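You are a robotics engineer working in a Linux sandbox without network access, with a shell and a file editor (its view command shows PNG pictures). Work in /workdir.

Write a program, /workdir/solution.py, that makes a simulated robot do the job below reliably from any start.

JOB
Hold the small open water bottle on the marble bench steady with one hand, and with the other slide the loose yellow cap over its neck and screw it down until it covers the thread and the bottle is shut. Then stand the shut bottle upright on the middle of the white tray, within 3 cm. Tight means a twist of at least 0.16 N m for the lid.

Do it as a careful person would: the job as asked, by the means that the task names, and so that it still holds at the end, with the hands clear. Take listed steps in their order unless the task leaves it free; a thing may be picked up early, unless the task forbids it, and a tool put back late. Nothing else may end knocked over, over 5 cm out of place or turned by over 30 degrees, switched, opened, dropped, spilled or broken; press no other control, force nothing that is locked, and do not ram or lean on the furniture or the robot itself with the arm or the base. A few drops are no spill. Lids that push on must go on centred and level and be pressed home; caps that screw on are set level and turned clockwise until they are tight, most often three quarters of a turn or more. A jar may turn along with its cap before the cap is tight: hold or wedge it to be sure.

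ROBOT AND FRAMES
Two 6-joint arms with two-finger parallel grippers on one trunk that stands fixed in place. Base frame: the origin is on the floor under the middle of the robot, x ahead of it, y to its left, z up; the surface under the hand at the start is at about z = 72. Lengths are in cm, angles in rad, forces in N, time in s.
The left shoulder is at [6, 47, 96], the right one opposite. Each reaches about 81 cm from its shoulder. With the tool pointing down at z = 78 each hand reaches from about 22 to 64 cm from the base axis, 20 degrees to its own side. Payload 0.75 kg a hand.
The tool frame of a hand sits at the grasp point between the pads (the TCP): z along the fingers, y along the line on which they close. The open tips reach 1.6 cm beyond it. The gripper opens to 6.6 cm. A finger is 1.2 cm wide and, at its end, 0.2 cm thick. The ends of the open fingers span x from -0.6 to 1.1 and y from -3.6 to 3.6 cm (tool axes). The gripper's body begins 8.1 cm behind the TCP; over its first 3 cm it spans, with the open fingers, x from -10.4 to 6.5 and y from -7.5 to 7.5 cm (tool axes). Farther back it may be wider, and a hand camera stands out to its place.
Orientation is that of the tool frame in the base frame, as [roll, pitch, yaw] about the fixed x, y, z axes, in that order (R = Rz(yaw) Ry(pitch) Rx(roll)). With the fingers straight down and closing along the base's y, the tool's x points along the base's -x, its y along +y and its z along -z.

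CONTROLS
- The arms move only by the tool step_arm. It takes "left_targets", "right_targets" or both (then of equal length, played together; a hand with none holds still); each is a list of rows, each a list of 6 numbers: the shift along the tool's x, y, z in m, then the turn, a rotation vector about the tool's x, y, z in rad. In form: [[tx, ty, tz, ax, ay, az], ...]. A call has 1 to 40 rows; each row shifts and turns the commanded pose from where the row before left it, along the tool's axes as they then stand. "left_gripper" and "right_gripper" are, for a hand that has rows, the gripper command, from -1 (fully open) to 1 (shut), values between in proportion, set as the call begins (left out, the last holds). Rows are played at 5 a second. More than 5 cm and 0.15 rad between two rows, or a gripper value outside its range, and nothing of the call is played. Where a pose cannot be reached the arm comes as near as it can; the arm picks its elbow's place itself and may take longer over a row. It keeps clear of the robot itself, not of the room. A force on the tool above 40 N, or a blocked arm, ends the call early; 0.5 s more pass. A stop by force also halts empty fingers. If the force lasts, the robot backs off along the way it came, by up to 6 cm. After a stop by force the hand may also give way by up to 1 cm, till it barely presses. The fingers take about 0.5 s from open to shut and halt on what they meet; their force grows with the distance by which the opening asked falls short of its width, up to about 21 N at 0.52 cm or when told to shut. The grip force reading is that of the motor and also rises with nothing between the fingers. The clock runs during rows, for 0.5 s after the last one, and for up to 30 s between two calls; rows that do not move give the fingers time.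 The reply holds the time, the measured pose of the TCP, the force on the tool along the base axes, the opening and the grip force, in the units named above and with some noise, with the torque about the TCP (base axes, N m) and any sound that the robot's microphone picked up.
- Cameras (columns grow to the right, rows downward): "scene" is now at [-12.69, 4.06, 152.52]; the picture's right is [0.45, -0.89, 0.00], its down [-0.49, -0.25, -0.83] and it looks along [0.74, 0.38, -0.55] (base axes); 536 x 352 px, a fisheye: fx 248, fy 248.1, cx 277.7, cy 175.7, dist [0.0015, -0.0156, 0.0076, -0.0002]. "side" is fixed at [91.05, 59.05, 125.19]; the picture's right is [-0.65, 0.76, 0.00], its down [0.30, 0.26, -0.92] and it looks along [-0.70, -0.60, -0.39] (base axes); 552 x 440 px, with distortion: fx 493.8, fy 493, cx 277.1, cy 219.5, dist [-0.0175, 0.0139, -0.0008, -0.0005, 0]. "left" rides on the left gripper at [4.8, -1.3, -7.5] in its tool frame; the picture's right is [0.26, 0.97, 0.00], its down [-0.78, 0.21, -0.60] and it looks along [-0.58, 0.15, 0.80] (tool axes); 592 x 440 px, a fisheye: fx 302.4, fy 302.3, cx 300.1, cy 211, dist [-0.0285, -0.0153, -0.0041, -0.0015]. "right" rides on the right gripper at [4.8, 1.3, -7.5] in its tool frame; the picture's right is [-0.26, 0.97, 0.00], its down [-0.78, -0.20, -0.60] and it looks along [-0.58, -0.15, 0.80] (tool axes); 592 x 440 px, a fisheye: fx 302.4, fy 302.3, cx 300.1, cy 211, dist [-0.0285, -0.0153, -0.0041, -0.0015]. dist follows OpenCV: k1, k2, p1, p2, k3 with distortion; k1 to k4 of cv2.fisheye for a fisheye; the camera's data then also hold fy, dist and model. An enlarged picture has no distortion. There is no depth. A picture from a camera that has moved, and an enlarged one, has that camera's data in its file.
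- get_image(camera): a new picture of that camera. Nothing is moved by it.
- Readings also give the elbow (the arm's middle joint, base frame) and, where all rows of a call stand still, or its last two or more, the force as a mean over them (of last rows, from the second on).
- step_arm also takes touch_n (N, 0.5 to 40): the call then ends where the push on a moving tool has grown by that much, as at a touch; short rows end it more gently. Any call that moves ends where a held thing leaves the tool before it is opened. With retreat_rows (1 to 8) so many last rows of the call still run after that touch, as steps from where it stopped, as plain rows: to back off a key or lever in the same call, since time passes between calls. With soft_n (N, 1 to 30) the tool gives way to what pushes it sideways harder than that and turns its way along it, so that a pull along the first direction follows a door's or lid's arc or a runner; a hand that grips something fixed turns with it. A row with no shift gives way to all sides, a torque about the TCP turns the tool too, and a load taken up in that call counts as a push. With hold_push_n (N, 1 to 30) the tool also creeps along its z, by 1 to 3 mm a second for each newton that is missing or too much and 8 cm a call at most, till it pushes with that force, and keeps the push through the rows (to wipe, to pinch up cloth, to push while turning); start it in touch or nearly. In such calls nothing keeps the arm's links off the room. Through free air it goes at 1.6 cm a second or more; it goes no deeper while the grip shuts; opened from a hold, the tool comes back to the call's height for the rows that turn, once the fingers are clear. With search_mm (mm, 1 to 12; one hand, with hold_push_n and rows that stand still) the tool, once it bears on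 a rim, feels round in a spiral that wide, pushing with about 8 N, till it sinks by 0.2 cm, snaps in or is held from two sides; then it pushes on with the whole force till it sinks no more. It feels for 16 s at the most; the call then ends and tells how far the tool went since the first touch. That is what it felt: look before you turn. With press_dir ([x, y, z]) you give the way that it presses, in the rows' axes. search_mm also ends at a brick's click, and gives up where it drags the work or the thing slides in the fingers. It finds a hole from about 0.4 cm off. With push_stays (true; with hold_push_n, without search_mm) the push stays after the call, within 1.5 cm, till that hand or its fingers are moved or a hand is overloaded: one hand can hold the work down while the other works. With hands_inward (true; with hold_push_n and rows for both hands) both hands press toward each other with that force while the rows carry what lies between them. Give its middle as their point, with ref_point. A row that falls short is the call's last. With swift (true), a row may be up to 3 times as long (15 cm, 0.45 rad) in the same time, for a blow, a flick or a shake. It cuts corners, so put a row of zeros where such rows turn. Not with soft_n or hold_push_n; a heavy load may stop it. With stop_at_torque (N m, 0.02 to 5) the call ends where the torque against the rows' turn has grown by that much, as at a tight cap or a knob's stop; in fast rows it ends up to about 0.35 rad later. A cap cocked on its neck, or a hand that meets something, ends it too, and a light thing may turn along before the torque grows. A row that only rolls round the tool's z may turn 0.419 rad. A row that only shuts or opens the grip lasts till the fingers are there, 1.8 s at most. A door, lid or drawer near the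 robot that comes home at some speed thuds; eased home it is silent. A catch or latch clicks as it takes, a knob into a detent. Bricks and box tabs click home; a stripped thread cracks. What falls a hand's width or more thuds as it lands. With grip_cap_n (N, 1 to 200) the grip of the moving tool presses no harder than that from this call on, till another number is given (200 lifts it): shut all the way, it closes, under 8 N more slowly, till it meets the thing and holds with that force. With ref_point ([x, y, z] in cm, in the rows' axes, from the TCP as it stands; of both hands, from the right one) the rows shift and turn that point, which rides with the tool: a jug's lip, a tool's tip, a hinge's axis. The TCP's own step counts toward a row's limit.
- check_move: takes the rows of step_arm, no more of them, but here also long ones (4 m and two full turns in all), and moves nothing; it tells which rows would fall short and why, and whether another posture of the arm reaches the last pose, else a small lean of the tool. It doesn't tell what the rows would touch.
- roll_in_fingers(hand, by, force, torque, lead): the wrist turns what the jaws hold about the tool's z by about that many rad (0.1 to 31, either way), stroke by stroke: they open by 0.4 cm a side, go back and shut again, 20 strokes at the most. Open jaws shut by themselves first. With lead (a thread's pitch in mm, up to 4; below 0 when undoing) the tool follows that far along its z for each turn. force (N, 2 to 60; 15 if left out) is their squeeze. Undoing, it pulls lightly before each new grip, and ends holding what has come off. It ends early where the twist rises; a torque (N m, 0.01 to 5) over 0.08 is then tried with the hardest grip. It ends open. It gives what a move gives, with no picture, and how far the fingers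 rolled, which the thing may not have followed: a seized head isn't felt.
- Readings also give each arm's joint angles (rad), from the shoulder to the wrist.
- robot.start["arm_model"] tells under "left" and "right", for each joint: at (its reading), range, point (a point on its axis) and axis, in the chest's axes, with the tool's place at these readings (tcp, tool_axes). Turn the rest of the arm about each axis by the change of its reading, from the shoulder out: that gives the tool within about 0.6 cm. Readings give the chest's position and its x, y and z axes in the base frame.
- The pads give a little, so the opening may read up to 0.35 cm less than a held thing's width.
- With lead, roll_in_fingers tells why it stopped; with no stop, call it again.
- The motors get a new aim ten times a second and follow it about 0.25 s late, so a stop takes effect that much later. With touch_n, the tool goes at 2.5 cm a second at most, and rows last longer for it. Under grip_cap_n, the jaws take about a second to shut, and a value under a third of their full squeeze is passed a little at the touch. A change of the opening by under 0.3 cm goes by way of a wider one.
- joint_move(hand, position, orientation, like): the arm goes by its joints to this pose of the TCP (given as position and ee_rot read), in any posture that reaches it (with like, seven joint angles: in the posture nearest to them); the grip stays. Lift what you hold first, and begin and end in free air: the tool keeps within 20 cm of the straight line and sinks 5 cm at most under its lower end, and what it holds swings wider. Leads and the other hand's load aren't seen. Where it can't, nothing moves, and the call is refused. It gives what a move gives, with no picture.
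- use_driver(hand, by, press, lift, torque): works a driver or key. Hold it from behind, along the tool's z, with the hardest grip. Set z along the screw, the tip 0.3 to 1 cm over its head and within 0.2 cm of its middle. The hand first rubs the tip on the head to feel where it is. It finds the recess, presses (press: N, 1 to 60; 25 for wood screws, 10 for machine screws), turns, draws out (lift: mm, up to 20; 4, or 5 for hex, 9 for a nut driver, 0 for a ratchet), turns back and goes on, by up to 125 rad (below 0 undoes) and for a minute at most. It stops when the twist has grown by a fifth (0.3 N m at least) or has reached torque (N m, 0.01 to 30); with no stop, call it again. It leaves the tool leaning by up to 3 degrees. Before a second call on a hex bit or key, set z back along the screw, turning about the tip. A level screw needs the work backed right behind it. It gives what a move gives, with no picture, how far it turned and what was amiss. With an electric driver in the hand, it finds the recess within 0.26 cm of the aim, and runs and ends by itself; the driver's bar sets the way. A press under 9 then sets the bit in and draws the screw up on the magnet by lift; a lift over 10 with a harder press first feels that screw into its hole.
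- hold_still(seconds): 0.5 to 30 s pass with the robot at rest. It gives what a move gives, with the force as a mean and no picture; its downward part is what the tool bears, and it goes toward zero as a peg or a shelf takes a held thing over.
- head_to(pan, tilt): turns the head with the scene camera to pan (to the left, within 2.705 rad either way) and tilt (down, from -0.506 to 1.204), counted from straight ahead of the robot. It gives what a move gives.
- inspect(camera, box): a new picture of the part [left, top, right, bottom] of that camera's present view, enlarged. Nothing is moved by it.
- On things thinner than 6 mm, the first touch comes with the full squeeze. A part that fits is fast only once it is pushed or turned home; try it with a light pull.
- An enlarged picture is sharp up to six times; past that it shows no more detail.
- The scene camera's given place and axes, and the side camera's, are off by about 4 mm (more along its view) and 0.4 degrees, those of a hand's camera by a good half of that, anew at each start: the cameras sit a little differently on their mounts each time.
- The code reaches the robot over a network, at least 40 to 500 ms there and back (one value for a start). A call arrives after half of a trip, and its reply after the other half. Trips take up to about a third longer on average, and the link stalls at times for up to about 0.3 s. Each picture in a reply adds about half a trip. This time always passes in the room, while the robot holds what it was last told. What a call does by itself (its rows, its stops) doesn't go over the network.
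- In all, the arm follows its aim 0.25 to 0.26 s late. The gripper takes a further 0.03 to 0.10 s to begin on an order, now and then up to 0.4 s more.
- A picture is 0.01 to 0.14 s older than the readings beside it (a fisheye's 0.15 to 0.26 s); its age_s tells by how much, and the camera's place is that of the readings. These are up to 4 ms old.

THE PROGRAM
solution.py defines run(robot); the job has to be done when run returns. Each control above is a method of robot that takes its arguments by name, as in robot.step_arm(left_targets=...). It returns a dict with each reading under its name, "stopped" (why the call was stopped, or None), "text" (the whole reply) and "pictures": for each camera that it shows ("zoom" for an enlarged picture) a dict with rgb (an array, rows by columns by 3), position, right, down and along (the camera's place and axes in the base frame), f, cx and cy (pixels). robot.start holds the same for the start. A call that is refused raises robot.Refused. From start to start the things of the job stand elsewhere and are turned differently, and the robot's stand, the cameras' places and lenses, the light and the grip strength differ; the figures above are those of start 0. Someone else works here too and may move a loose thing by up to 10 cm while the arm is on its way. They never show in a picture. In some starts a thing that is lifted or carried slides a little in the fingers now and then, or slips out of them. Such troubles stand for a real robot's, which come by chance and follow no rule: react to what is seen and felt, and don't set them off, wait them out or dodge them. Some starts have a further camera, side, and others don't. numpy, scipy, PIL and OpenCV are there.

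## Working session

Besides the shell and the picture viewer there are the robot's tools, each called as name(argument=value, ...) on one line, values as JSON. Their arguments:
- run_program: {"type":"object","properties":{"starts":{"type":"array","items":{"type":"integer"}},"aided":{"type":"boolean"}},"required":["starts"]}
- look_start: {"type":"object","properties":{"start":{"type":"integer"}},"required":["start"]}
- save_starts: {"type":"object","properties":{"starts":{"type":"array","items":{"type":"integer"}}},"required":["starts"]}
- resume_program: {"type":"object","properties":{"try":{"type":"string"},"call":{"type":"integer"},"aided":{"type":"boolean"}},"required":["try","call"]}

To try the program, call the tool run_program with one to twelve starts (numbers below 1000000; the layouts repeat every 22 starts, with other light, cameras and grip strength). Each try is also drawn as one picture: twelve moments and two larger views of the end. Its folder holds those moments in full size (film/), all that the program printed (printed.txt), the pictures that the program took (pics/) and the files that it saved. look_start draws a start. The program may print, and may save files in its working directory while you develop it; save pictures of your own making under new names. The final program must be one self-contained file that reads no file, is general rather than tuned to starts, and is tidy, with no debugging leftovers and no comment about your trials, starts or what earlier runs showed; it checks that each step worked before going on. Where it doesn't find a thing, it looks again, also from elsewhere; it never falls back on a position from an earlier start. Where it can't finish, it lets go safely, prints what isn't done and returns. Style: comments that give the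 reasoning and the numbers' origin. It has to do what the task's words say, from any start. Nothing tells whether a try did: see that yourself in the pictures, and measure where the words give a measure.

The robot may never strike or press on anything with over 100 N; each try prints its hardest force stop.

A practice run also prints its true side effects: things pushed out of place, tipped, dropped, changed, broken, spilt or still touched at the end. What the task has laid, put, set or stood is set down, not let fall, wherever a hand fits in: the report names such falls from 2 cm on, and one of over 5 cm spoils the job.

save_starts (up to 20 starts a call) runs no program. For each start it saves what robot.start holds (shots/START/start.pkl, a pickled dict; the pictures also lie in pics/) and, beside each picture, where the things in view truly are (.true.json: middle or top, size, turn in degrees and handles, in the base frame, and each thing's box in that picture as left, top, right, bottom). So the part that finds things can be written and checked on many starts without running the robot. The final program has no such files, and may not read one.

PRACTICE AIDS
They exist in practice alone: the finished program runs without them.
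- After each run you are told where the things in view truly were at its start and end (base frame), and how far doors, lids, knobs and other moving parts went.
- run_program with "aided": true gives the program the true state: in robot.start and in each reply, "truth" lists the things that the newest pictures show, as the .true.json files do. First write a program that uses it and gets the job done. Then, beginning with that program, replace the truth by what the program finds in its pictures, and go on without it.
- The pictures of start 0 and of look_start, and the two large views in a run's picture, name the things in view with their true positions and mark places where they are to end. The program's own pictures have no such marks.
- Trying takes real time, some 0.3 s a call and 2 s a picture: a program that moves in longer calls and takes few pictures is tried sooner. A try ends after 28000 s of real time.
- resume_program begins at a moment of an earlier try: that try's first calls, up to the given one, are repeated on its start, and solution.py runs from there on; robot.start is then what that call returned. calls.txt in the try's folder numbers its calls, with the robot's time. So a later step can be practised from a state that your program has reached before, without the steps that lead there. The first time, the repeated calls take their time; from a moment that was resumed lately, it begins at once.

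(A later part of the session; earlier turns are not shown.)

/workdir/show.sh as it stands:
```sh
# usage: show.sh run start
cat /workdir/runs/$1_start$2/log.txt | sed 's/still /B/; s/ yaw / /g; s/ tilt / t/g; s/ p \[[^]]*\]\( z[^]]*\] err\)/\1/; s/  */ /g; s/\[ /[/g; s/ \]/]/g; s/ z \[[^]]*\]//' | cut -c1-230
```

```bash
cd /workdir; sh show.sh 028 23 | grep -v "look " | sed -n 28,120p
```

```text
 check [36.15 -5.98 91.85] B[36.0, -5.9, 82.6] -139.0 t0; lid [39.0, -20.0, 72.6] -90.0 t0;
 neck score 0.166 [-0.49 0.11 -0.15]
 check [36.09 -5.98 91.85] B[36.0, -5.9, 82.6] -139.0 t0; lid [39.0, -20.0, 72.6] -90.0 t0;
 neck score 0.198 [0.04 0.07 -0.22]
 check [36.15 -5.98 91.85] B[36.0, -5.9, 82.6] -139.0 t0; lid [39.0, -20.0, 72.6] -90.0 t0;
 neck score 0.232 [0.05 0.02 0.06]
 neck score 0.211 [-0.07 0.07 -0.14]
[85.0] body left err [-0.02 -0.02 0.06] F [-5.6 11.7 9.6] T [0.48 0.24 -0.01] w 6.6 0.1 B[36.0, -5.9, 82.6] -139.0 t0; lid [39.0, -20.0, 72.6] -90.0 t0;
[86.8] held left err [0.03 0.01 0.08] F [-4.3 9.1 5.3] T [-0.24 -0.17 -0.09] w 5.92 26.8 B[36.0, -5.9, 82.7] -139.0 t0; lid [39.0, -20.0, 72.6] -90.0 t0;
 check [36.27 -5.99 91.85] B[36.0, -5.9, 82.7] -139.0 t0; lid [39.0, -20.0, 72.6] -90.0 t0;
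 cap [38.99 -19.97 72.65]
 cap [38.99 -19.99 72.65]
 cap [39.01 -19.99 72.65]
[100.5] at cap right err [-0.05 0.08 0.03] F [-9. -8. 6.5] T [-0.28 0.23 0.1] w 6.56 0.1 B[36.1, -6.0, 82.7] -139.0 t0; lid [39.0, -20.0, 72.6] -90.0 t0;
[102.5] cap right err [0.07 0.18 -0.02] F [-6.9 -6.8 4.] T [0.04 -0.16 0.09] w 3.04 27.2 B[36.1, -6.0, 82.7] -139.0 t0; lid [39.0, -19.9, 72.7] -90.0 t0;
 sight cap [35.94 -6.08 96.18] [-0.2 0.03] 0.85 ring [35.95 -6.19 91.89] 1.0 off [-0.01 0.12 4.29] in tool [-0. -0.09 1.36] B[36.1, -6.0, 82.7] -139.0 t0; lid [36.0, -5.9, 96.4] 109.0 t1;
[117.1] align right p [35.99 -6.25 96.47] F [13.4 21.4 2.9] T [-0.37 0.13 0.06] w 3.04 27.0 B[36.1, -6.0, 82.7] -139.0 t0; lid [36.0, -6.1, 95.4] 109.0 t1;
 sight cap [35.97 -6.15 95.09] [-0.29 -0.08] 0.85 ring [35.96 -6.17 91.87] 0.95 off [0. 0.02 3.23] in tool [0.04 -0.1 1.38] B[36.1, -6.0, 82.7] -139.0 t0; lid [36.0, -6.1, 95.4] 109.0 t1;
[119.0] align right p [35.95 -6.31 95.51] F [4.3 7. 5.3] T [-0.29 0.18 0.06] w 3.04 27.1 B[36.1, -6.0, 82.7] -139.0 t0; lid [36.0, -6.1, 94.4] 109.0 t1;
 sight cap [35.95 -6.23 94.13] [-0.28 -0.41] 0.79 ring [35.96 -6.21 91.86] 0.85 off [-0.01 -0.02 2.27] in tool [0.04 -0.07 1.39] B[36.1, -6.0, 82.7] -139.0 t0; lid [36.0, -6.1, 94.4] 109.0 t1;
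CHECKPOINT aligned 99
[121.7] seat right err [0. -0.07 0.11] F [0.7 3.3 6.8] T [-0.3 0.14 -0.05] w 3.04 27.1 B[36.1, -6.0, 82.7] -139.0 t0; lid [36.0, -6.2, 93.7] 109.0 t1;
CHECKPOINT seated 100
[124.5] turned 1.19 L -0.02 right p [35.83 -6.28 94.4] F [-1.9 -0.9 5.1] T [-0.01 0.28 0.04] w 3.04 27.3 B[35.9, -6.1, 82.7] -139.0 t0; lid [35.9, -6.2, 93.3] 41.0 t0;
[127.3] turned 2.39 L -0.03 right p [35.95 -6.29 94.33] F [-1. 1.6 4.2] T [-0.04 -0.14 0.04] w 3.04 27.1 B[35.9, -6.2, 82.7] -139.0 t1; lid [35.8, -6.3, 93.2] -28.0 t1;
[130.1] turned 3.59 L -0.02 right p [36.07 -6.41 94.24] F [-1.2 0. 5.] T [-0.13 -0.09 0.08] w 3.04 26.7 B[35.9, -6.2, 82.7] -139.0 t1; lid [35.9, -6.3, 93.1] -97.0 t1;
[131.5] turned 3.84 L -0.02 right p [36.06 -6.45 94.22] F [-1.6 -1.2 4.9] T [0.05 -0.13 0.08] w 3.04 27.1 B[35.9, -6.2, 82.7] -139.0 t1; lid [35.8, -6.3, 93.1] -111.0 t1;
[132.9] turned 4.09 L -0.02 right p [36.03 -6.47 94.22] F [0.5 0.4 6.3] T [-0.29 0.45 0.03] w 3.04 27.1 B[35.9, -6.2, 82.7] -139.0 t1; lid [35.8, -6.3, 93.1] -126.0 t1;
[134.3] turned 4.34 L -0.07 right p [36.04 -6.47 94.19] F [-1. -3.3 5.9] T [-0.06 0.27 0.05] w 3.04 27.1 B[35.9, -6.2, 82.7] -139.0 t1; lid [35.9, -6.3, 93.1] -140.0 t1;
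[135.8] turned 4.59 L -0.03 right p [36.03 -6.48 94.17] F [-2.1 -3. 4.5] T [-0.03 0.33 0.08] w 3.04 26.4 B[35.9, -6.2, 82.7] -139.0 t1; lid [35.9, -6.3, 93.1] -154.0 t1;
[137.3] turned 4.84 L -0.08 right p [36.04 -6.49 94.15] F [1.6 2.1 7.6] T [-0.3 0.35 0.08] w 3.04 26.7 B[35.9, -6.2, 82.7] -139.0 t0; lid [35.9, -6.2, 93.1] -169.0 t1;
[138.7] turned 5.08 L -0.13 right p [36.01 -6.48 94.13] F [0. 0.4 6.4] T [-0.12 0.4 0.18] w 3.04 27.1 B[35.9, -6.1, 82.7] -139.0 t0; lid [35.9, -6.2, 93.0] 177.0 t1;
[139.9] turned 5.14 L -0.12 right p [36. -6.48 94.13] F [-1.6 -2.9 5.3] T [0.01 0.29 0.21] w 3.04 26.6 B[35.9, -6.1, 82.7] -139.0 t0; lid [35.9, -6.2, 93.0] 174.0 t1;
[141.1] turned 5.20 L -0.15 right p [35.99 -6.48 94.13] F [3.8 4.6 6.8] T [-0.11 0.47 0.23] w 3.04 26.7 B[35.9, -6.1, 82.7] -139.0 t0; lid [35.9, -6.2, 93.0] 171.0 t1;
[142.3] turned 5.26 L -0.23 right p [35.97 -6.48 94.1] F [-3. -4.3 2.8] T [0.1 0.3 0.29] w 3.04 27.0 B[35.9, -6.1, 82.7] -139.0 t0; lid [35.9, -6.2, 93.0] 168.0 t0;
[143.5] turned 5.32 L -0.18 right p [35.97 -6.48 94.09] F [4.1 3.1 7.2] T [-0.14 0.45 0.31] w 3.04 28.0 B[35.9, -6.1, 82.7] -139.0 t0; lid [35.9, -6.2, 93.0] 164.0 t0;
[144.8] turned 5.37 L -0.28 right p [35.96 -6.48 94.09] F [-6.9 -9.8 -0.1] T [0.25 0.16 0.31] w 3.04 27.1 B[35.9, -6.1, 82.7] -139.0 t0; lid [35.9, -6.2, 93.0] 161.0 t0;
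[146.0] turned 5.43 L -0.29 right p [35.95 -6.47 94.08] F [1.2 2.8 6.5] T [-0.04 0.41 0.35] w 3.04 27.1 B[35.9, -6.1, 82.7] -139.0 t0; lid [35.9, -6.2, 93.0] 158.0 t0;
[160.2] regrip right err [-0.06 -0.08 -0.04] F [5. 7.4 1.2] T [-0.2 -0.03 -0.01] w 3.04 26.9 B[36.0, -6.2, 82.7] -139.0 t0; lid [35.9, -6.2, 93.0] 159.0 t0;
 >> stopped in row 3 (right hand): the torque grew by the amount asked; the commanded pose is now the measured one ["right joints allow a turn about the tool's z of: [5.585, -0.349]", 'stopped in row 3 (right hand): the torque gre
 from [0.95 0.55 1.16 -0.02 1.42 -2.7] cmds [0.95 0.52 1.16 -0.02 1.42 -2.62] [0.95 0.52 1.16 -0.02 1.42 -2.54] [0.95 0.52 1.16 -0.02 1.42 -2.46] now [0.95 0.55 1.16 -0.02 1.42 -2.61]
[161.5] turned 5.53 L 0.22 right p [35.93 -6.34 94.34] F [1.7 3.5 0.6] T [-0.01 0.23 -0.36] w 3.04 27.2 B[35.9, -6.2, 82.7] -139.0 t0; lid [35.9, -6.2, 93.0] 155.0 t0;
 >> stopped in row 3 (right hand): the torque grew by the amount asked; the commanded pose is now the measured one ["right joints allow a turn about the tool's z of: [5.585, -0.349]", 'stopped in row 3 (right hand): the torque gre
 from [0.95 0.55 1.16 -0.02 1.42 -2.61] cmds [0.95 0.55 1.16 -0.02 1.42 -2.53] [0.95 0.55 1.16 -0.02 1.42 -2.44] [0.95 0.55 1.16 -0.02 1.42 -2.36] now [0.95 0.55 1.16 -0.02 1.42 -2.56]
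[162.6] turned 5.58 L 0.23 right p [35.94 -6.38 94.36] F [-3.2 -4. 0.1] T [0.08 0.17 -0.41] w 3.06 27.5 B[35.9, -6.2, 82.7] -139.0 t0; lid [35.9, -6.3, 93.0] 157.0 t0;
 >> stopped in row 4 (right hand): the torque grew by the amount asked; the commanded pose is now the measured one ["right joints allow a turn about the tool's z of: [5.585, -0.524]", 'stopped in row 4 (right hand): the torque gre
 from [0.95 0.55 1.16 -0.02 1.42 -2.56] cmds [0.95 0.55 1.16 -0.02 1.42 -2.48] [0.95 0.55 1.16 -0.02 1.42 -2.39] [0.95 0.55 1.16 -0.02 1.42 -2.31] now [0.95 0.55 1.16 -0.02 1.42 -2.49]
[163.8] turned 5.64 L 0.3 right p [35.94 -6.37 94.36] F [2.1 4.4 1.1] T [-0.06 0.29 -0.35] w 3.06 26.7 B[35.8, -6.2, 82.7] -139.0 t0; lid [35.8, -6.3, 93.0] 156.0 t0;
 >> stopped in row 3 (right hand): the torque grew by the amount asked; the commanded pose is now the measured one ["right joints allow a turn about the tool's z of: [5.411, -0.524]", 'stopped in row 3 (right hand): the torque gre
 from [0.95 0.55 1.16 -0.02 1.42 -2.49] cmds [0.95 0.55 1.16 -0.02 1.42 -2.41] [0.95 0.55 1.16 -0.02 1.42 -2.33] [0.95 0.55 1.16 -0.02 1.42 -2.24] now [0.95 0.55 1.16 -0.02 1.42 -2.42]
[165.1] turned 5.71 L 0.17 right p [35.95 -6.36 94.36] F [-3.5 -4.5 -0.5] T [0.16 0.12 -0.38] w 3.06 26.1 B[35.7, -6.3, 82.7] -139.0 t0; lid [35.7, -6.3, 93.0] 156.0 t0;
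 >> stopped in row 3 (right hand): the torque grew by the amount asked; the commanded pose is now the measured one ["right joints allow a turn about the tool's z of: [5.411, -0.524]", 'stopped in row 3 (right hand): the torque gre
 from [0.95 0.55 1.16 -0.02 1.42 -2.42] cmds [0.95 0.55 1.16 -0.02 1.42 -2.34] [0.95 0.55 1.16 -0.02 1.42 -2.26] [0.95 0.55 1.16 -0.02 1.42 -2.17] now [0.95 0.55 1.16 -0.03 1.42 -2.36]
[166.2] turned 5.77 L 0.23 right p [36.02 -6.4 94.37] F [-3.6 -5. 0.9] T [0.07 0.1 -0.39] w 3.01 27.1 B[35.7, -6.3, 82.7] -139.0 t0; lid [35.6, -6.3, 93.0] 157.0 t0;
 >> stopped in row 4 (right hand): the torque grew by the amount asked; the commanded pose is now the measured one ["right joints allow a turn about the tool's z of: [5.236, -0.698]", 'stopped in row 4 (right hand): the torque gre
 from [0.95 0.55 1.16 -0.03 1.42 -2.36] cmds [0.95 0.55 1.16 -0.03 1.42 -2.28] [0.95 0.55 1.16 -0.03 1.42 -2.2] [0.95 0.55 1.16 -0.03 1.42 -2.11] now [0.95 0.55 1.16 -0.03 1.42 -2.28]
[167.5] turned 5.86 L 0.19 right p [36.07 -6.44 94.37] F [-4. -6.9 0.1] T [0.16 0.03 -0.36] w 2.99 27.0 B[35.7, -6.3, 82.7] -139.0 t1; lid [35.6, -6.3, 93.0] 155.0 t1;
 >> stopped in row 3 (right hand): the torque grew by the amount asked; the commanded pose is now the measured one ["right joints allow a turn about the tool's z of: [5.236, -0.698]", 'stopped in row 3 (right hand): the torque gre
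 from [0.95 0.55 1.16 -0.03 1.42 -2.28] cmds [0.95 0.55 1.16 -0.03 1.42 -2.19] [0.95 0.55 1.16 -0.03 1.42 -2.11] [0.95 0.55 1.16 -0.03 1.42 -2.03] now [0.95 0.55 1.16 -0.03 1.42 -2.23]
[168.7] turned 5.91 L 0.25 right p [36.11 -6.48 94.37] F [-4.1 -5.1 -0.1] T [-0.04 0.07 -0.31] w 2.97 26.7 B[35.6, -6.4, 82.7] -140.0 t1; lid [35.5, -6.4, 93.0] 155.0 t1;
 >> stopped in row 3 (right hand): the torque grew by the amount asked; the commanded pose is now the measured one ["right joints allow a turn about the tool's z of: [5.236, -0.698]", 'stopped in row 3 (right hand): the torque gre
 from [0.95 0.55 1.16 -0.03 1.42 -2.23] cmds [0.95 0.55 1.16 -0.03 1.42 -2.15] [0.95 0.55 1.16 -0.03 1.42 -2.06] [0.95 0.55 1.16 -0.03 1.42 -1.98] now [0.95 0.55 1.16 -0.03 1.42 -2.18]
[169.8] turned 5.95 L 0.23 right p [36.27 -6.57 94.38] F [-1.4 -3.2 -0.5] T [-0.16 0.18 -0.26] w 2.79 26.8 B[35.6, -6.4, 82.7] -140.0 t1; lid [35.4, -6.4, 93.0] 155.0 t1;
[171.6] turned 6.16 L -0.17 right p [36.53 -6.79 94.38] F [4.8 1.6 1.9] T [-0.06 0.07 0.26] w 2.53 27.4 B[35.6, -6.4, 82.7] -140.0 t1; lid [35.4, -6.4, 93.0] 154.0 t1;
[172.9] turned 6.23 L -0.15 right p [36.61 -6.88 94.39] F [-0.9 -5.9 -1.] T [0.15 -0.07 0.09] w 2.4 26.8 B[35.6, -6.4, 82.7] -140.0 t1; lid [35.4, -6.4, 93.0] 154.0 t1;
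[174.3] turned 6.48 L 0.06 right p [37.05 -7.13 94.39] F [8.4 2.9 4.8] T [-0.01 -0.15 0.08] w 1.85 27.4 B[35.7, -6.3, 82.7] -140.0 t1; lid [35.6, -6.2, 93.0] 155.0 t1;
 >> stopped in row 4 (right hand): the held thing left the tool; the commanded pose is now the measured one ["right joints allow a turn about the tool's z of: [4.538, -1.571]", 'stopped in row 4 (right hand): the held thing left t
 from [0.93 0.55 1.16 -0.04 1.42 -1.65] cmds [0.95 0.55 1.16 -0.03 1.42 -1.54] [0.95 0.55 1.16 -0.03 1.42 -1.46] [0.95 0.55 1.16 -0.03 1.42 -1.37] now [0.93 0.55 1.16 -0.05 1.42 -1.47]
[175.6] turned 6.67 L 0.01 right p [37.21 -7.41 94.44] F [-2. -4.2 -0.8] T [0.06 0.07 -0.03] w 0.0 21.2 B[35.7, -6.3, 82.7] -139.0 t1; lid [35.6, -6.1, 93.0] 155.0 t1;
[177.1] turned 6.90 L -0.04 right p [37.28 -7.46 94.44] F [-0.9 -3.1 -0.6] T [0.04 -0.2 0.07] w 0.0 21.2 B[35.7, -6.3, 82.7] -139.0 t1; lid [35.6, -6.1, 93.0] 155.0 t1;
[178.5] turned 7.16 L -0.02 right p [37.33 -7.53 94.46] F [-6.6 -8.6 -3.9] T [0.13 -0.3 0.08] w 0.0 21.2 B[35.7, -6.3, 82.7] -139.0 t1; lid [35.6, -6.0, 93.0] 155.0 t1;
[179.9] turned 7.41 L 0.04 right p [37.38 -7.52 94.45] F [-3. -5. -2.5] T [0.2 -0.26 0.09] w 0.0 21.2 B[35.7, -6.2, 82.7] -139.0 t1; lid [35.7, -6.0, 93.0] 155.0 t1;
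[181.3] turned 7.66 L 0.0 right p [37.32 -7.49 94.47] F [4. 3.6 3.8] T [-0.28 0.22 0.01] w 0.0 21.6 B[35.7, -6.2, 82.7] -139.0 t1; lid [35.7, -6.0, 93.0] 155.0 t1;
[182.7] turned 7.90 L 0.08 right p [37.24 -7.44 94.47] F [-7.9 -10. -3.1] T [0.15 -0.29 0.08] w 0.0 21.6 B[35.7, -6.2, 82.7] -139.0 t1; lid [35.7, -6.0, 93.0] 155.0 t1;
[184.1] turned 8.15 L 0.02 right p [37.25 -7.33 94.48] F [-1.4 -2.3 -1.1] T [0.13 -0.24 0.09] w 0.0 21.2 B[35.7, -6.2, 82.7] -139.0 t1; lid [35.7, -6.0, 93.0] 155.0 t1;
[185.7] turned 8.41 L 0.01 right p [37.24 -7.42 94.44] F [-5.4 -6.5 -2.9] T [0.28 -0.16 0.03] w 0.0 20.8 B[35.7, -6.3, 82.7] -139.0 t1; lid [35.6, -6.1, 93.0] 155.0 t1;
[187.1] turned 8.65 L 0.0 right p [37.33 -7.54 94.45] F [-6.7 -11.2 -3.6] T [0.2 -0.34 0.13] w 0.0 21.0 B[35.7, -6.2, 82.7] -139.0 t1; lid [35.7, -6.0, 93.0] 155.0 t1;
[188.5] turned 8.90 L 0.13 right p [37.44 -7.72 94.48] F [-8.9 -13.7 -5.2] T [0.17 -0.3 0.08] w 0.0 21.2 B[35.8, -6.2, 82.7] -139.0 t1; lid [35.8, -6.0, 93.0] 155.0 t1;
[189.9] turned 9.15 L -0.04 right p [37.62 -7.79 94.48] F [3.2 -0.2 3.8] T [-0.12 -0.02 0.11] w 0.0 21.4 B[35.9, -6.1, 82.7] -138.0 t2; lid [36.0, -5.8, 93.1] 156.0 t2;
[191.3] turned 9.40 L 0.01 right p [37.65 -7.89 94.5] F [5.9 2.6 6.1] T [-0.25 0.33 0.07] w 0.0 21.1 B[36.0, -6.1, 82.7] -138.0 t2; lid [36.1, -5.7, 93.1] 156.0 t2;
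[192.7] turned 9.65 L 0.22 right p [37.66 -7.93 94.51] F [-6.1 -13.7 -2.8] T [0.16 -0.34 0.15] w 0.0 21.3 B[36.1, -6.0, 82.7] -138.0 t3; lid [36.3, -5.6, 93.1] 156.0 t3;
[193.9] turned 9.71 L 0.1 right p [37.62 -7.94 94.52] F [-5.5 -12.1 -1.1] T [0.04 -0.24 0.12] w 0.0 21.3 B[36.1, -6.0, 82.7] -138.0 t3; lid [36.3, -5.6, 93.1] 156.0 t3;
[195.4] turned 9.96 L 0.1 right p [37.62 -7.89 94.53] F [3.8 0.1 5.3] T [-0.09 0.23 0.04] w 0.0 20.9 B[36.2, -5.9, 82.8] -138.0 t3; lid [36.5, -5.4, 93.1] 156.0 t3;
[196.8] turned 10.21 L 0.11 right p [37.54 -7.88 94.53] F [2.5 -1.1 4.1] T [-0.25 0.25 0.02] w 0.0 21.3 B[36.3, -5.9, 82.8] -138.0 t4; lid [36.6, -5.4, 93.1] 156.0 t4;
[198.2] turned 10.46 L 0.13 right p [37.5 -7.83 94.52] F [1.4 -3. 2.6] T [0.1 0.07 0.1] w 0.0 20.9 B[36.3, -5.9, 82.8] -138.0 t4; lid [36.7, -5.3, 93.1] 157.0 t4;
[199.6] turned 10.71 L 0.13 right p [37.46 -7.8 94.53] F [1.2 -1.3 4.1] T [-0.07 0.08 0.11] w 0.0 21.4 B[36.4, -5.8, 82.8] -137.0 t4; lid [36.9, -5.1, 93.1] 157.0 t5;
[201.1] turned 10.96 L 0.03 right p [37.38 -7.75 94.52] F [4.2 2.3 6.8] T [-0.39 0.12 0.07] w 0.0 20.8 B[36.5, -5.8, 82.8] -137.0 t5; lid [37.0, -5.0, 93.1] 157.0 t5;
TROUBLE: the cap is not on the neck B[35.4, -6.0, 83.1] -146.0 t31; lid [37.3, -11.0, 91.9] 155.0 t31;
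 swing left asked [0.24 -0.63 1.99 0.04 1.8 0.28] got [0.24 -0.61 0. 1.99 0.04 1.8 0.27] place [21.4 42.34 109.91] [21.71 42.21 109.79]
TROUBLE: the bottle is not to be seen B[35.9, -14.0, 75.1] -157.0 t90; lid [40.2, -23.4, 75.0] -156.0 t90;
TROUBLE: the bottle is not to be seen B[35.9, -14.0, 75.1] -157.0 t90; lid [40.2, -23.4, 75.0] -156.0 t90;
TROUBLE: the bottle is not to be seen B[35.9, -14.0, 75.1] -157.0 t90; lid [40.2, -23.4, 75.0] -156.0 t90;
TROUBLE: the bottle is not to be seen B[35.9, -14.0, 75.1] -157.0 t90; lid [40.2, -23.4, 75.0] -156.0 t90;
```

View /workdir/runs/028_start23/film.png

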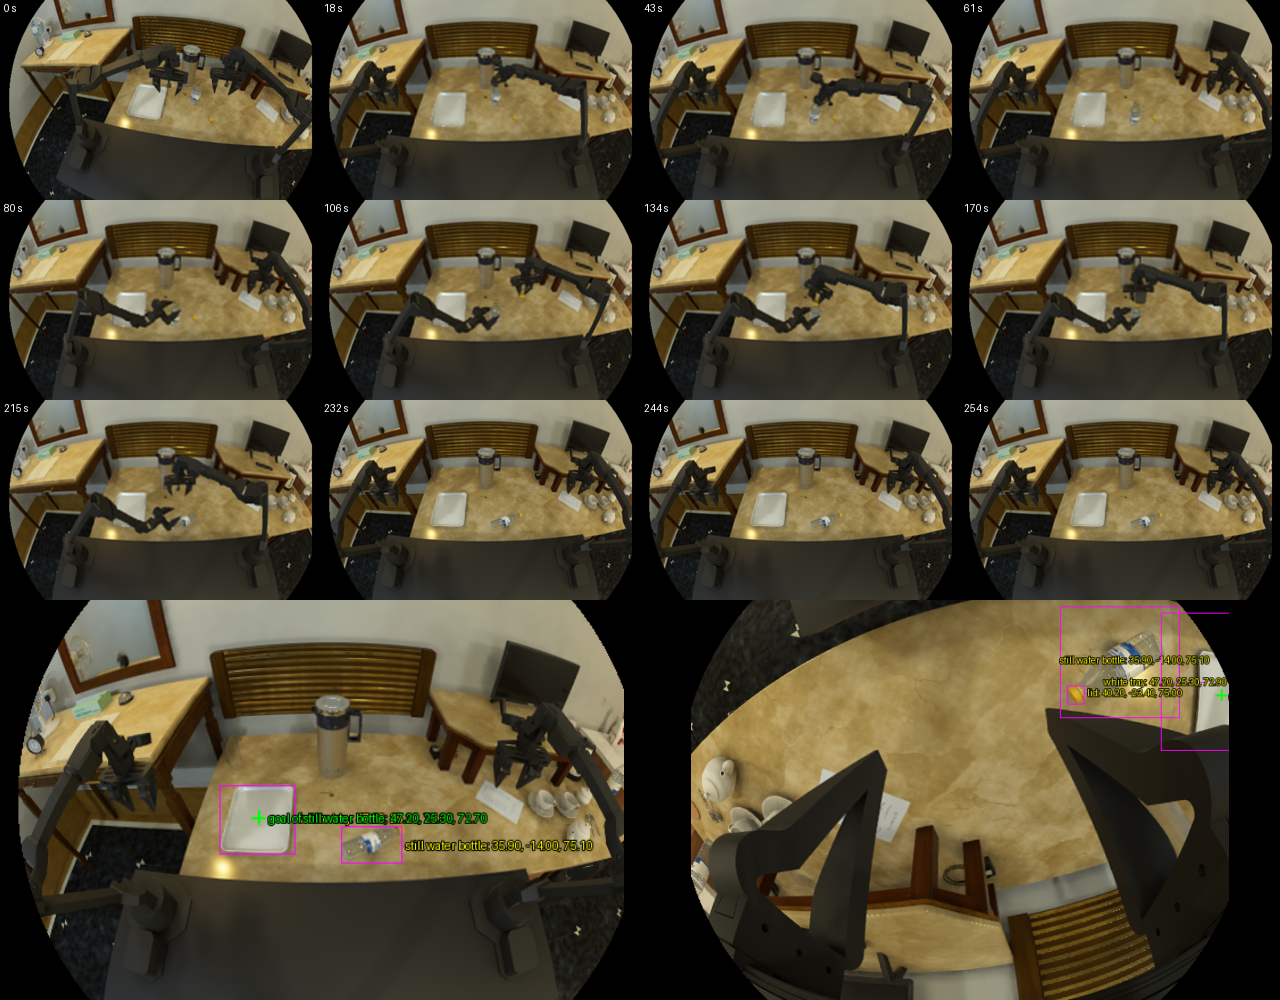

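```bash
cd /workdir; for s in 21 2 4 5 22 24 0; do echo "== $s"; sh show.sh 028 $s | grep -E "turned|>>|seat " | tail -12| sed 's/ right p \[[^]]*\]//' | cut -c1-170; done
```

```text
== 21
[138.8] seat right err [0.11 0.01 0.3] F [1.2 2.7 11.8] T [-0.44 -0.13 0.1] w 3.04 33.3 B[35.8, -6.5, 82.7] -123.0 t0; lid [35.7, -6.6, 93.3] 104.0 t1;
[141.9] turned 1.20 L 0.01 F [3.1 4.7 12.4] T [-0.34 0.13 0.09] w 3.04 32.2 B[35.7, -6.6, 82.7] -123.0 t1; lid [35.6, -6.6, 93.2] 35.0 t1;
[145.0] turned 2.40 L -0.06 F [4.4 7.3 13.3] T [-0.18 0.27 0.1] w 3.04 33.1 B[35.7, -6.6, 82.7] -124.0 t1; lid [35.6, -6.7, 93.2] -34.0 t1;
[148.1] turned 3.60 L -0.12 F [11.6 13.1 16.9] T [-0.11 0.43 0.08] w 3.04 33.0 B[35.7, -6.6, 82.7] -123.0 t1; lid [35.7, -6.6, 93.1] -103.0 t1;
[149.8] turned 3.85 L -0.15 F [10.2 11.2 16.9] T [-0.01 0.22 0.04] w 3.04 32.7 B[35.7, -6.6, 82.7] -123.0 t0; lid [35.7, -6.6, 93.1] -117.0 t0;
[151.5] turned 4.10 L -0.06 F [6.1 6.3 13.] T [0.01 0.12 0.03] w 3.04 32.6 B[35.8, -6.6, 82.7] -123.0 t0; lid [35.7, -6.6, 93.0] -132.0 t0;
[153.2] turned 4.34 L -0.22 F [2.6 -1.7 8.8] T [0.19 -0.32 0.13] w 3.04 32.7 B[35.8, -6.6, 82.7] -123.0 t0; lid [35.8, -6.6, 93.0] -145.0 t0;
[154.8] turned 4.58 L -0.19 F [0.9 -1.2 9.9] T [0.15 -0.29 0.27] w 3.04 32.7 B[35.8, -6.6, 82.7] -123.0 t0; lid [35.8, -6.6, 93.0] -159.0 t0;
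[156.3] turned 4.64 L -0.27 F [-3.7 -7.6 4.1] T [0.68 -0.67 0.34] w 3.04 33.1 B[35.8, -6.6, 82.7] -123.0 t0; lid [35.8, -6.6, 93.0] -162.0 t0;
[157.8] turned 4.70 L -0.33 F [-0.1 -1.9 8.1] T [0.33 -0.17 0.29] w 3.04 32.5 B[35.8, -6.6, 82.7] -123.0 t0; lid [35.8, -6.6, 93.0] -166.0 t0;
[159.3] turned 4.73 L -0.59 F [-2. -6.9 6.] T [0.55 -0.56 0.73] w 3.04 32.5 B[35.8, -6.6, 82.7] -123.0 t0; lid [35.7, -6.6, 93.0] -167.0 t0;
 >> None ["right hand out of reach, approached as far as the arm can: row 1 (row 1: the arm can't take that pose from this posture; short by 0.0 cm and 0.07 rad)", "right
== 2
[125.6] seat right err [0.07 -0.01 -0.02] F [10.8 14.7 15.9] T [-0.35 0.48 0.] w 3.05 26.8 B[37.3, -6.2, 82.7] 113.0 t0; lid [37.3, -6.2, 93.3] 113.0 t0;
[128.4] turned 1.19 L 0.03 F [5. 10. 11.8] T [-0.11 -0.04 0.08] w 3.05 27.2 B[37.2, -6.3, 82.7] 113.0 t1; lid [37.0, -6.4, 93.3] 45.0 t1;
[131.2] turned 2.39 L -0.03 F [2.2 4.5 8.7] T [0.15 0.04 0.08] w 3.05 27.4 B[37.0, -6.4, 82.7] 113.0 t2; lid [36.8, -6.6, 93.2] -25.0 t2;
[134.1] turned 3.60 L -0.09 F [2.2 -1.2 7.7] T [0.36 -0.04 0.08] w 3.05 26.7 B[37.0, -6.4, 82.7] 113.0 t2; lid [36.7, -6.5, 93.1] -94.0 t2;
[135.5] turned 3.85 L -0.08 F [4.5 1.6 8.] T [0.21 0.11 0.09] w 3.05 27.1 B[37.0, -6.4, 82.7] 113.0 t1; lid [36.8, -6.5, 93.1] -108.0 t1;
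[137.0] turned 4.10 L -0.11 F [-1.3 -5.1 6.3] T [0.33 -0.03 0.07] w 3.05 27.0 B[37.0, -6.4, 82.7] 113.0 t1; lid [36.8, -6.4, 93.1] -123.0 t1;
[138.4] turned 4.34 L -0.13 F [9.4 7.4 12.9] T [-0.04 0.23 0.15] w 3.05 27.1 B[37.1, -6.4, 82.7] 113.0 t1; lid [36.9, -6.4, 93.1] -137.0 t1;
[139.9] turned 4.58 L -0.24 F [6.2 4.6 13.2] T [-0.32 0.51 0.33] w 3.05 27.1 B[37.1, -6.4, 82.7] 113.0 t1; lid [36.9, -6.4, 93.0] -150.0 t1;
[141.1] turned 4.64 L -0.22 F [6.7 5. 13.2] T [-0.26 0.54 0.27] w 3.05 27.0 B[37.1, -6.4, 82.7] 113.0 t1; lid [36.9, -6.4, 93.0] -153.0 t1;
[142.3] turned 4.70 L -0.19 F [4.6 2.9 11.3] T [-0.09 0.36 0.35] w 3.05 26.9 B[37.1, -6.4, 82.7] 113.0 t1; lid [36.9, -6.3, 93.0] -156.0 t1;
[143.5] turned 4.74 L -0.44 F [5. 1.7 9.5] T [-0.18 0.27 0.64] w 3.05 27.0 B[37.1, -6.3, 82.7] 113.0 t1; lid [36.9, -6.3, 93.0] -159.0 t1;
== 4
[114.8] turned 2.39 L -0.07 F [4.4 7.6 9.5] T [-0.02 0.66 0.05] w 2.99 32.4 B[36.0, -5.9, 82.7] 170.0 t0; lid [35.9, -5.9, 93.2] -28.0 t1;
[117.6] turned 3.60 L -0.01 F [11.4 17. 15.5] T [-0.19 0.48 0.07] w 2.99 33.4 B[36.0, -5.9, 82.7] 170.0 t0; lid [36.0, -5.8, 93.1] -97.0 t1;
[119.0] turned 3.85 L -0.03 F [-5.4 -8.1 0.8] T [0.77 -0.06 0.07] w 2.99 32.7 B[36.0, -5.9, 82.7] 170.0 t0; lid [36.0, -5.9, 93.1] -112.0 t1;
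[120.4] turned 4.10 L 0.02 F [-10.3 -15.5 -2.1] T [0.73 -0.52 0.11] w 2.99 32.8 B[36.0, -5.9, 82.7] 170.0 t0; lid [36.0, -5.9, 93.0] -126.0 t0;
[121.8] turned 4.34 L -0.04 F [-11. -15.3 -2.3] T [0.75 -0.49 0.21] w 2.99 32.8 B[36.0, -5.9, 82.7] 170.0 t0; lid [36.0, -5.9, 93.0] -140.0 t0;
[123.0] turned 4.40 L -0.11 F [-7.7 -12.3 -0.6] T [0.56 -0.33 0.23] w 2.99 32.9 B[36.0, -5.9, 82.7] 170.0 t0; lid [36.0, -5.9, 93.0] -143.0 t0;
[124.2] turned 4.46 L -0.28 F [1.7 4.2 8.3] T [-0.14 -0.1 0.25] w 2.99 32.8 B[36.0, -5.9, 82.7] 170.0 t0; lid [36.0, -5.9, 93.0] -146.0 t0;
[125.5] turned 4.51 L -0.23 F [-6.3 -9.7 1.] T [0.53 -0.34 0.31] w 2.99 32.9 B[36.0, -5.9, 82.7] 170.0 t0; lid [36.0, -5.9, 93.0] -150.0 t0;
[126.7] turned 4.57 L -0.3 F [3.5 5.6 9.1] T [-0.23 0.03 0.31] w 2.99 32.4 B[36.0, -5.9, 82.7] 170.0 t0; lid [36.0, -5.9, 93.0] -152.0 t0;
[127.9] turned 4.63 L -0.32 F [1.9 2.5 7.5] T [-0.15 -0.12 0.31] w 2.99 33.0 B[36.0, -5.9, 82.7] 170.0 t0; lid [36.0, -5.9, 93.0] -156.0 t0;
[129.1] turned 4.69 L -0.28 F [-2.6 -4.1 2.9] T [0.46 -0.3 0.39] w 2.99 32.9 B[36.0, -5.9, 82.7] 170.0 t0; lid [36.0, -5.9, 93.0] -160.0 t0;
[130.3] turned 4.72 L -0.55 F [3.3 4.8 9.3] T [-0.22 0.01 0.73] w 2.99 32.5 B[36.0, -5.9, 82.7] 170.0 t0; lid [36.0, -5.9, 93.0] -161.0 t0;
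== 5
[91.0] seat right err [0.07 0.04 -0.08] F [1.6 4.1 7.9] T [-0.45 0.1 -0.01] w 3.06 32.4 B[31.8, -5.6, 82.7] -34.0 t0; lid [31.8, -5.6, 93.4] 102.0 t3;
[94.2] turned 1.19 L -0.09 F [-4.3 -9. 1.3] T [0.61 -0.28 0.06] w 3.02 32.7 B[31.9, -5.6, 82.7] -34.0 t0; lid [31.9, -5.5, 93.2] 33.0 t1;
[97.3] turned 2.39 L -0.12 F [8.1 11.3 13.2] T [-0.46 0.12 0.02] w 3.02 33.4 B[31.9, -5.6, 82.7] -34.0 t0; lid [32.0, -5.5, 93.2] -36.0 t1;
[100.4] turned 3.60 L -0.05 F [6.4 11.2 12.9] T [-0.58 0.02 0.02] w 3.02 33.0 B[31.9, -5.6, 82.7] -34.0 t0; lid [31.9, -5.6, 93.1] -104.0 t0;
[102.2] turned 3.85 L -0.03 F [0.8 -0.3 6.9] T [-0.25 -0.12 0.08] w 3.02 32.5 B[31.9, -5.6, 82.7] -34.0 t0; lid [31.9, -5.6, 93.1] -118.0 t0;
[103.9] turned 4.10 L -0.04 F [0.2 0.5 7.4] T [-0.28 -0.09 0.08] w 3.02 33.0 B[31.9, -5.6, 82.7] -34.0 t0; lid [31.9, -5.6, 93.0] -133.0 t0;
[105.7] turned 4.34 L -0.07 F [-0.6 1.1 6.7] T [-0.28 -0.08 0.16] w 3.02 33.2 B[31.9, -5.6, 82.7] -34.0 t0; lid [31.9, -5.6, 93.0] -147.0 t0;
[107.3] turned 4.40 L -0.05 F [3.1 5.4 9.1] T [-0.3 0. 0.2] w 3.02 32.6 B[31.8, -5.6, 82.6] -34.0 t0; lid [31.9, -5.6, 93.0] -150.0 t0;
[108.8] turned 4.45 L -0.11 F [-0.7 -2.2 5.2] T [-0.1 -0.1 0.22] w 3.02 32.9 B[31.8, -5.6, 82.6] -34.0 t0; lid [31.8, -5.6, 93.0] -153.0 t0;
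[110.3] turned 4.51 L -0.16 F [4. 5.6 8.4] T [-0.39 0.07 0.28] w 3.02 32.7 B[31.8, -5.6, 82.6] -34.0 t0; lid [31.8, -5.6, 93.0] -156.0 t0;
[111.9] turned 4.57 L -0.14 F [4.5 5.5 8.3] T [-0.39 0.09 0.34] w 3.02 32.7 B[31.8, -5.6, 82.6] -34.0 t0; lid [31.8, -5.6, 93.0] -159.0 t0;
[113.4] turned 4.63 L -0.21 F [3.9 6.2 8.4] T [-0.37 0.08 0.36] w 3.02 33.1 B[31.8, -5.6, 82.7] -34.0 t0; lid [31.8, -5.6, 93.0] -162.0 t0;
== 22
[96.4] seat right err [0. -0.06 -0.09] F [-0.1 2. 7.2] T [-0.35 0.19 -0.05] w 3.05 29.4 B[35.3, -6.8, 82.7] 86.0 t0; lid [35.3, -6.9, 93.3] 100.0 t0;
[99.2] turned 1.19 L -0.04 F [-3.2 -2.1 4.8] T [-0.05 -0.12 0.07] w 3.05 29.8 B[35.3, -6.9, 82.7] 86.0 t0; lid [35.3, -6.9, 93.2] 32.0 t0;
[102.0] turned 2.38 L -0.05 F [3.5 5.3 8.7] T [-0.25 0.2 0.12] w 3.05 29.7 B[35.3, -6.9, 82.7] 86.0 t0; lid [35.2, -6.9, 93.2] -37.0 t1;
[104.8] turned 3.59 L -0.05 F [2.3 2.7 7.6] T [-0.01 0.11 0.08] w 3.02 30.3 B[35.3, -6.8, 82.7] 86.0 t0; lid [35.3, -6.9, 93.1] -106.0 t0;
[106.1] turned 3.84 L -0.06 F [-1.2 -1.2 6.2] T [0.07 0.03 0.06] w 3.05 30.2 B[35.3, -6.8, 82.7] 86.0 t0; lid [35.3, -6.9, 93.1] -120.0 t0;
[107.5] turned 4.09 L -0.06 F [0.8 0.3 6.9] T [-0.09 -0.02 0.1] w 3.05 29.5 B[35.3, -6.8, 82.7] 86.0 t0; lid [35.3, -6.9, 93.0] -134.0 t0;
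[108.9] turned 4.34 L -0.06 F [2.3 2. 6.3] T [0.05 -0.09 0.14] w 3.05 29.8 B[35.3, -6.8, 82.7] 86.0 t0; lid [35.3, -6.8, 93.0] -148.0 t0;
[110.2] turned 4.57 L -0.09 F [-1.7 -3.1 6.3] T [0.01 0.05 0.25] w 3.05 30.2 B[35.3, -6.8, 82.7] 86.0 t0; lid [35.3, -6.9, 93.0] -161.0 t1;
[111.4] turned 4.63 L -0.25 F [8.1 11. 13.4] T [-0.57 0.4 0.36] w 3.05 30.5 B[35.3, -6.8, 82.7] 86.0 t0; lid [35.3, -6.9, 93.0] -164.0 t0;
[112.6] turned 4.69 L -0.24 F [-1.9 -4. 4.6] T [0.21 -0.09 0.37] w 3.02 30.4 B[35.3, -6.8, 82.7] 86.0 t0; lid [35.3, -6.9, 93.0] -168.0 t0;
[113.7] turned 4.74 L -0.29 F [-2.4 -5.5 2.6] T [0.27 -0.15 0.42] w 3.02 29.9 B[35.3, -6.8, 82.7] 86.0 t0; lid [35.3, -6.9, 93.0] -171.0 t0;
== 24
[140.6] seat right err [0.06 0.07 0.19] F [1.2 1.2 6.3] T [-0.27 0.29 -0.05] w 3.06 26.3 B[37.3, -6.6, 82.7] 112.0 t0; lid [37.3, -6.6, 93.7] 111.0 t0;
[143.5] turned 1.19 L -0.08 F [-1. -0.3 2.9] T [0.23 0.09 0.09] w 3.06 25.5 B[37.2, -6.6, 82.7] 112.0 t0; lid [37.2, -6.6, 93.2] 42.0 t0;
[146.4] turned 2.40 L -0.02 F [2.6 4.8 5.4] T [0.15 0.11 0.05] w 3.06 26.3 B[37.2, -6.6, 82.7] 112.0 t0; lid [37.2, -6.6, 93.2] -27.0 t0;
[149.2] turned 3.60 L -0.01 F [4.2 5.6 7.3] T [-0.23 0.35 0.05] w 3.06 25.7 B[37.2, -6.6, 82.7] 112.0 t0; lid [37.2, -6.7, 93.1] -96.0 t0;
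[150.7] turned 3.85 L 0.04 F [-2.6 -3.1 3.4] T [0.12 -0.08 0.13] w 3.06 26.0 B[37.2, -6.6, 82.7] 112.0 t0; lid [37.2, -6.6, 93.1] -110.0 t1;
[152.2] turned 4.09 L 0.02 F [-2.2 -2.5 3.1] T [0.09 0.04 0.06] w 3.06 25.9 B[37.2, -6.6, 82.7] 112.0 t0; lid [37.2, -6.6, 93.1] -125.0 t1;
[153.7] turned 4.35 L -0.05 F [-1.4 -2.7 4.] T [0.2 0.04 0.08] w 3.06 26.3 B[37.2, -6.6, 82.7] 112.0 t0; lid [37.2, -6.6, 93.0] -139.0 t1;
[155.2] turned 4.59 L -0.07 F [4.2 6. 9.4] T [-0.43 0.6 0.13] w 3.06 25.6 B[37.2, -6.6, 82.7] 112.0 t0; lid [37.2, -6.6, 93.0] -153.0 t1;
[156.7] turned 4.83 L -0.16 F [5.4 7. 8.3] T [-0.41 0.61 0.27] w 3.06 26.0 B[37.2, -6.6, 82.7] 112.0 t0; lid [37.2, -6.6, 93.0] -167.0 t1;
[158.1] turned 4.88 L -0.24 F [1.3 -0.6 5.7] T [-0.17 0.43 0.31] w 3.06 26.0 B[37.2, -6.6, 82.7] 112.0 t0; lid [37.2, -6.6, 93.0] -170.0 t1;
[159.4] turned 4.95 L -0.22 F [-9. -12.8 -1.1] T [0.4 -0.09 0.42] w 3.06 25.8 B[37.2, -6.6, 82.7] 111.0 t0; lid [37.2, -6.6, 93.0] -173.0 t0;
== 0
[109.5] seat right err [0.02 -0.02 -0.06] F [4.4 7.1 10.6] T [-0.39 0.28 -0.01] w 3.03 20.8 B[34.6, -7.0, 82.7] 87.0 t0; lid [34.5, -7.1, 93.3] 99.0 t0;
[112.3] turned 1.19 L 0.01 F [5. 6.8 10.8] T [-0.38 0.49 0.06] w 3.03 20.7 B[34.5, -7.1, 82.7] 87.0 t1; lid [34.5, -7.1, 93.2] 31.0 t1;
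[115.1] turned 2.38 L -0.03 F [-0.5 -0.9 5.7] T [0.14 0.09 0.1] w 3.03 21.0 B[34.5, -7.1, 82.7] 86.0 t1; lid [34.4, -7.2, 93.2] -38.0 t1;
[117.8] turned 3.58 L 0.04 F [2.6 4.2 8.1] T [-0.19 0. 0.08] w 3.03 21.3 B[34.6, -7.1, 82.7] 87.0 t0; lid [34.5, -7.1, 93.1] -107.0 t0;
[119.2] turned 3.83 L 0.0 F [-0.7 -1.2 7.1] T [-0.15 -0.01 0.09] w 3.03 20.7 B[34.6, -7.1, 82.7] 87.0 t0; lid [34.5, -7.1, 93.1] -121.0 t0;
[120.6] turned 4.09 L 0.04 F [1.3 0.9 6.6] T [-0.01 -0.03 0.08] w 3.03 21.4 B[34.6, -7.1, 82.7] 87.0 t0; lid [34.5, -7.1, 93.0] -136.0 t0;
[121.9] turned 4.33 L -0.07 F [4.3 3.6 9.3] T [-0.15 0.16 0.15] w 3.03 20.6 B[34.6, -7.1, 82.7] 87.0 t0; lid [34.5, -7.1, 93.0] -149.0 t0;
[123.3] turned 4.57 L -0.21 F [-3.1 -7. 3.8] T [0.24 -0.05 0.34] w 3.03 21.6 B[34.6, -7.1, 82.7] 87.0 t0; lid [34.5, -7.1, 93.0] -163.0 t1;
[124.4] turned 4.63 L -0.19 F [-2.7 -5.3 3.7] T [0.26 -0.14 0.32] w 3.03 21.0 B[34.5, -7.1, 82.7] 87.0 t0; lid [34.5, -7.1, 93.0] -166.0 t1;
[125.6] turned 4.69 L -0.27 F [-3.8 -6. 3.8] T [0.28 -0.11 0.33] w 3.06 21.0 B[34.6, -7.1, 82.7] 87.0 t0; lid [34.5, -7.1, 93.0] -169.0 t0;
[126.7] turned 4.74 L -0.37 F [-2.2 -4.4 3.5] T [0.3 -0.17 0.39] w 3.06 20.9 B[34.6, -7.1, 82.7] 86.0 t0; lid [34.5, -7.1, 93.0] -172.0 t0;
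[127.9] turned 4.79 L -0.41 F [-6.7 -9.3 2.8] T [0.3 -0.3 0.57] w 3.06 20.9 B[34.5, -7.1, 82.7] 86.0 t0; lid [34.5, -7.1, 93.0] -172.0 t0;
```

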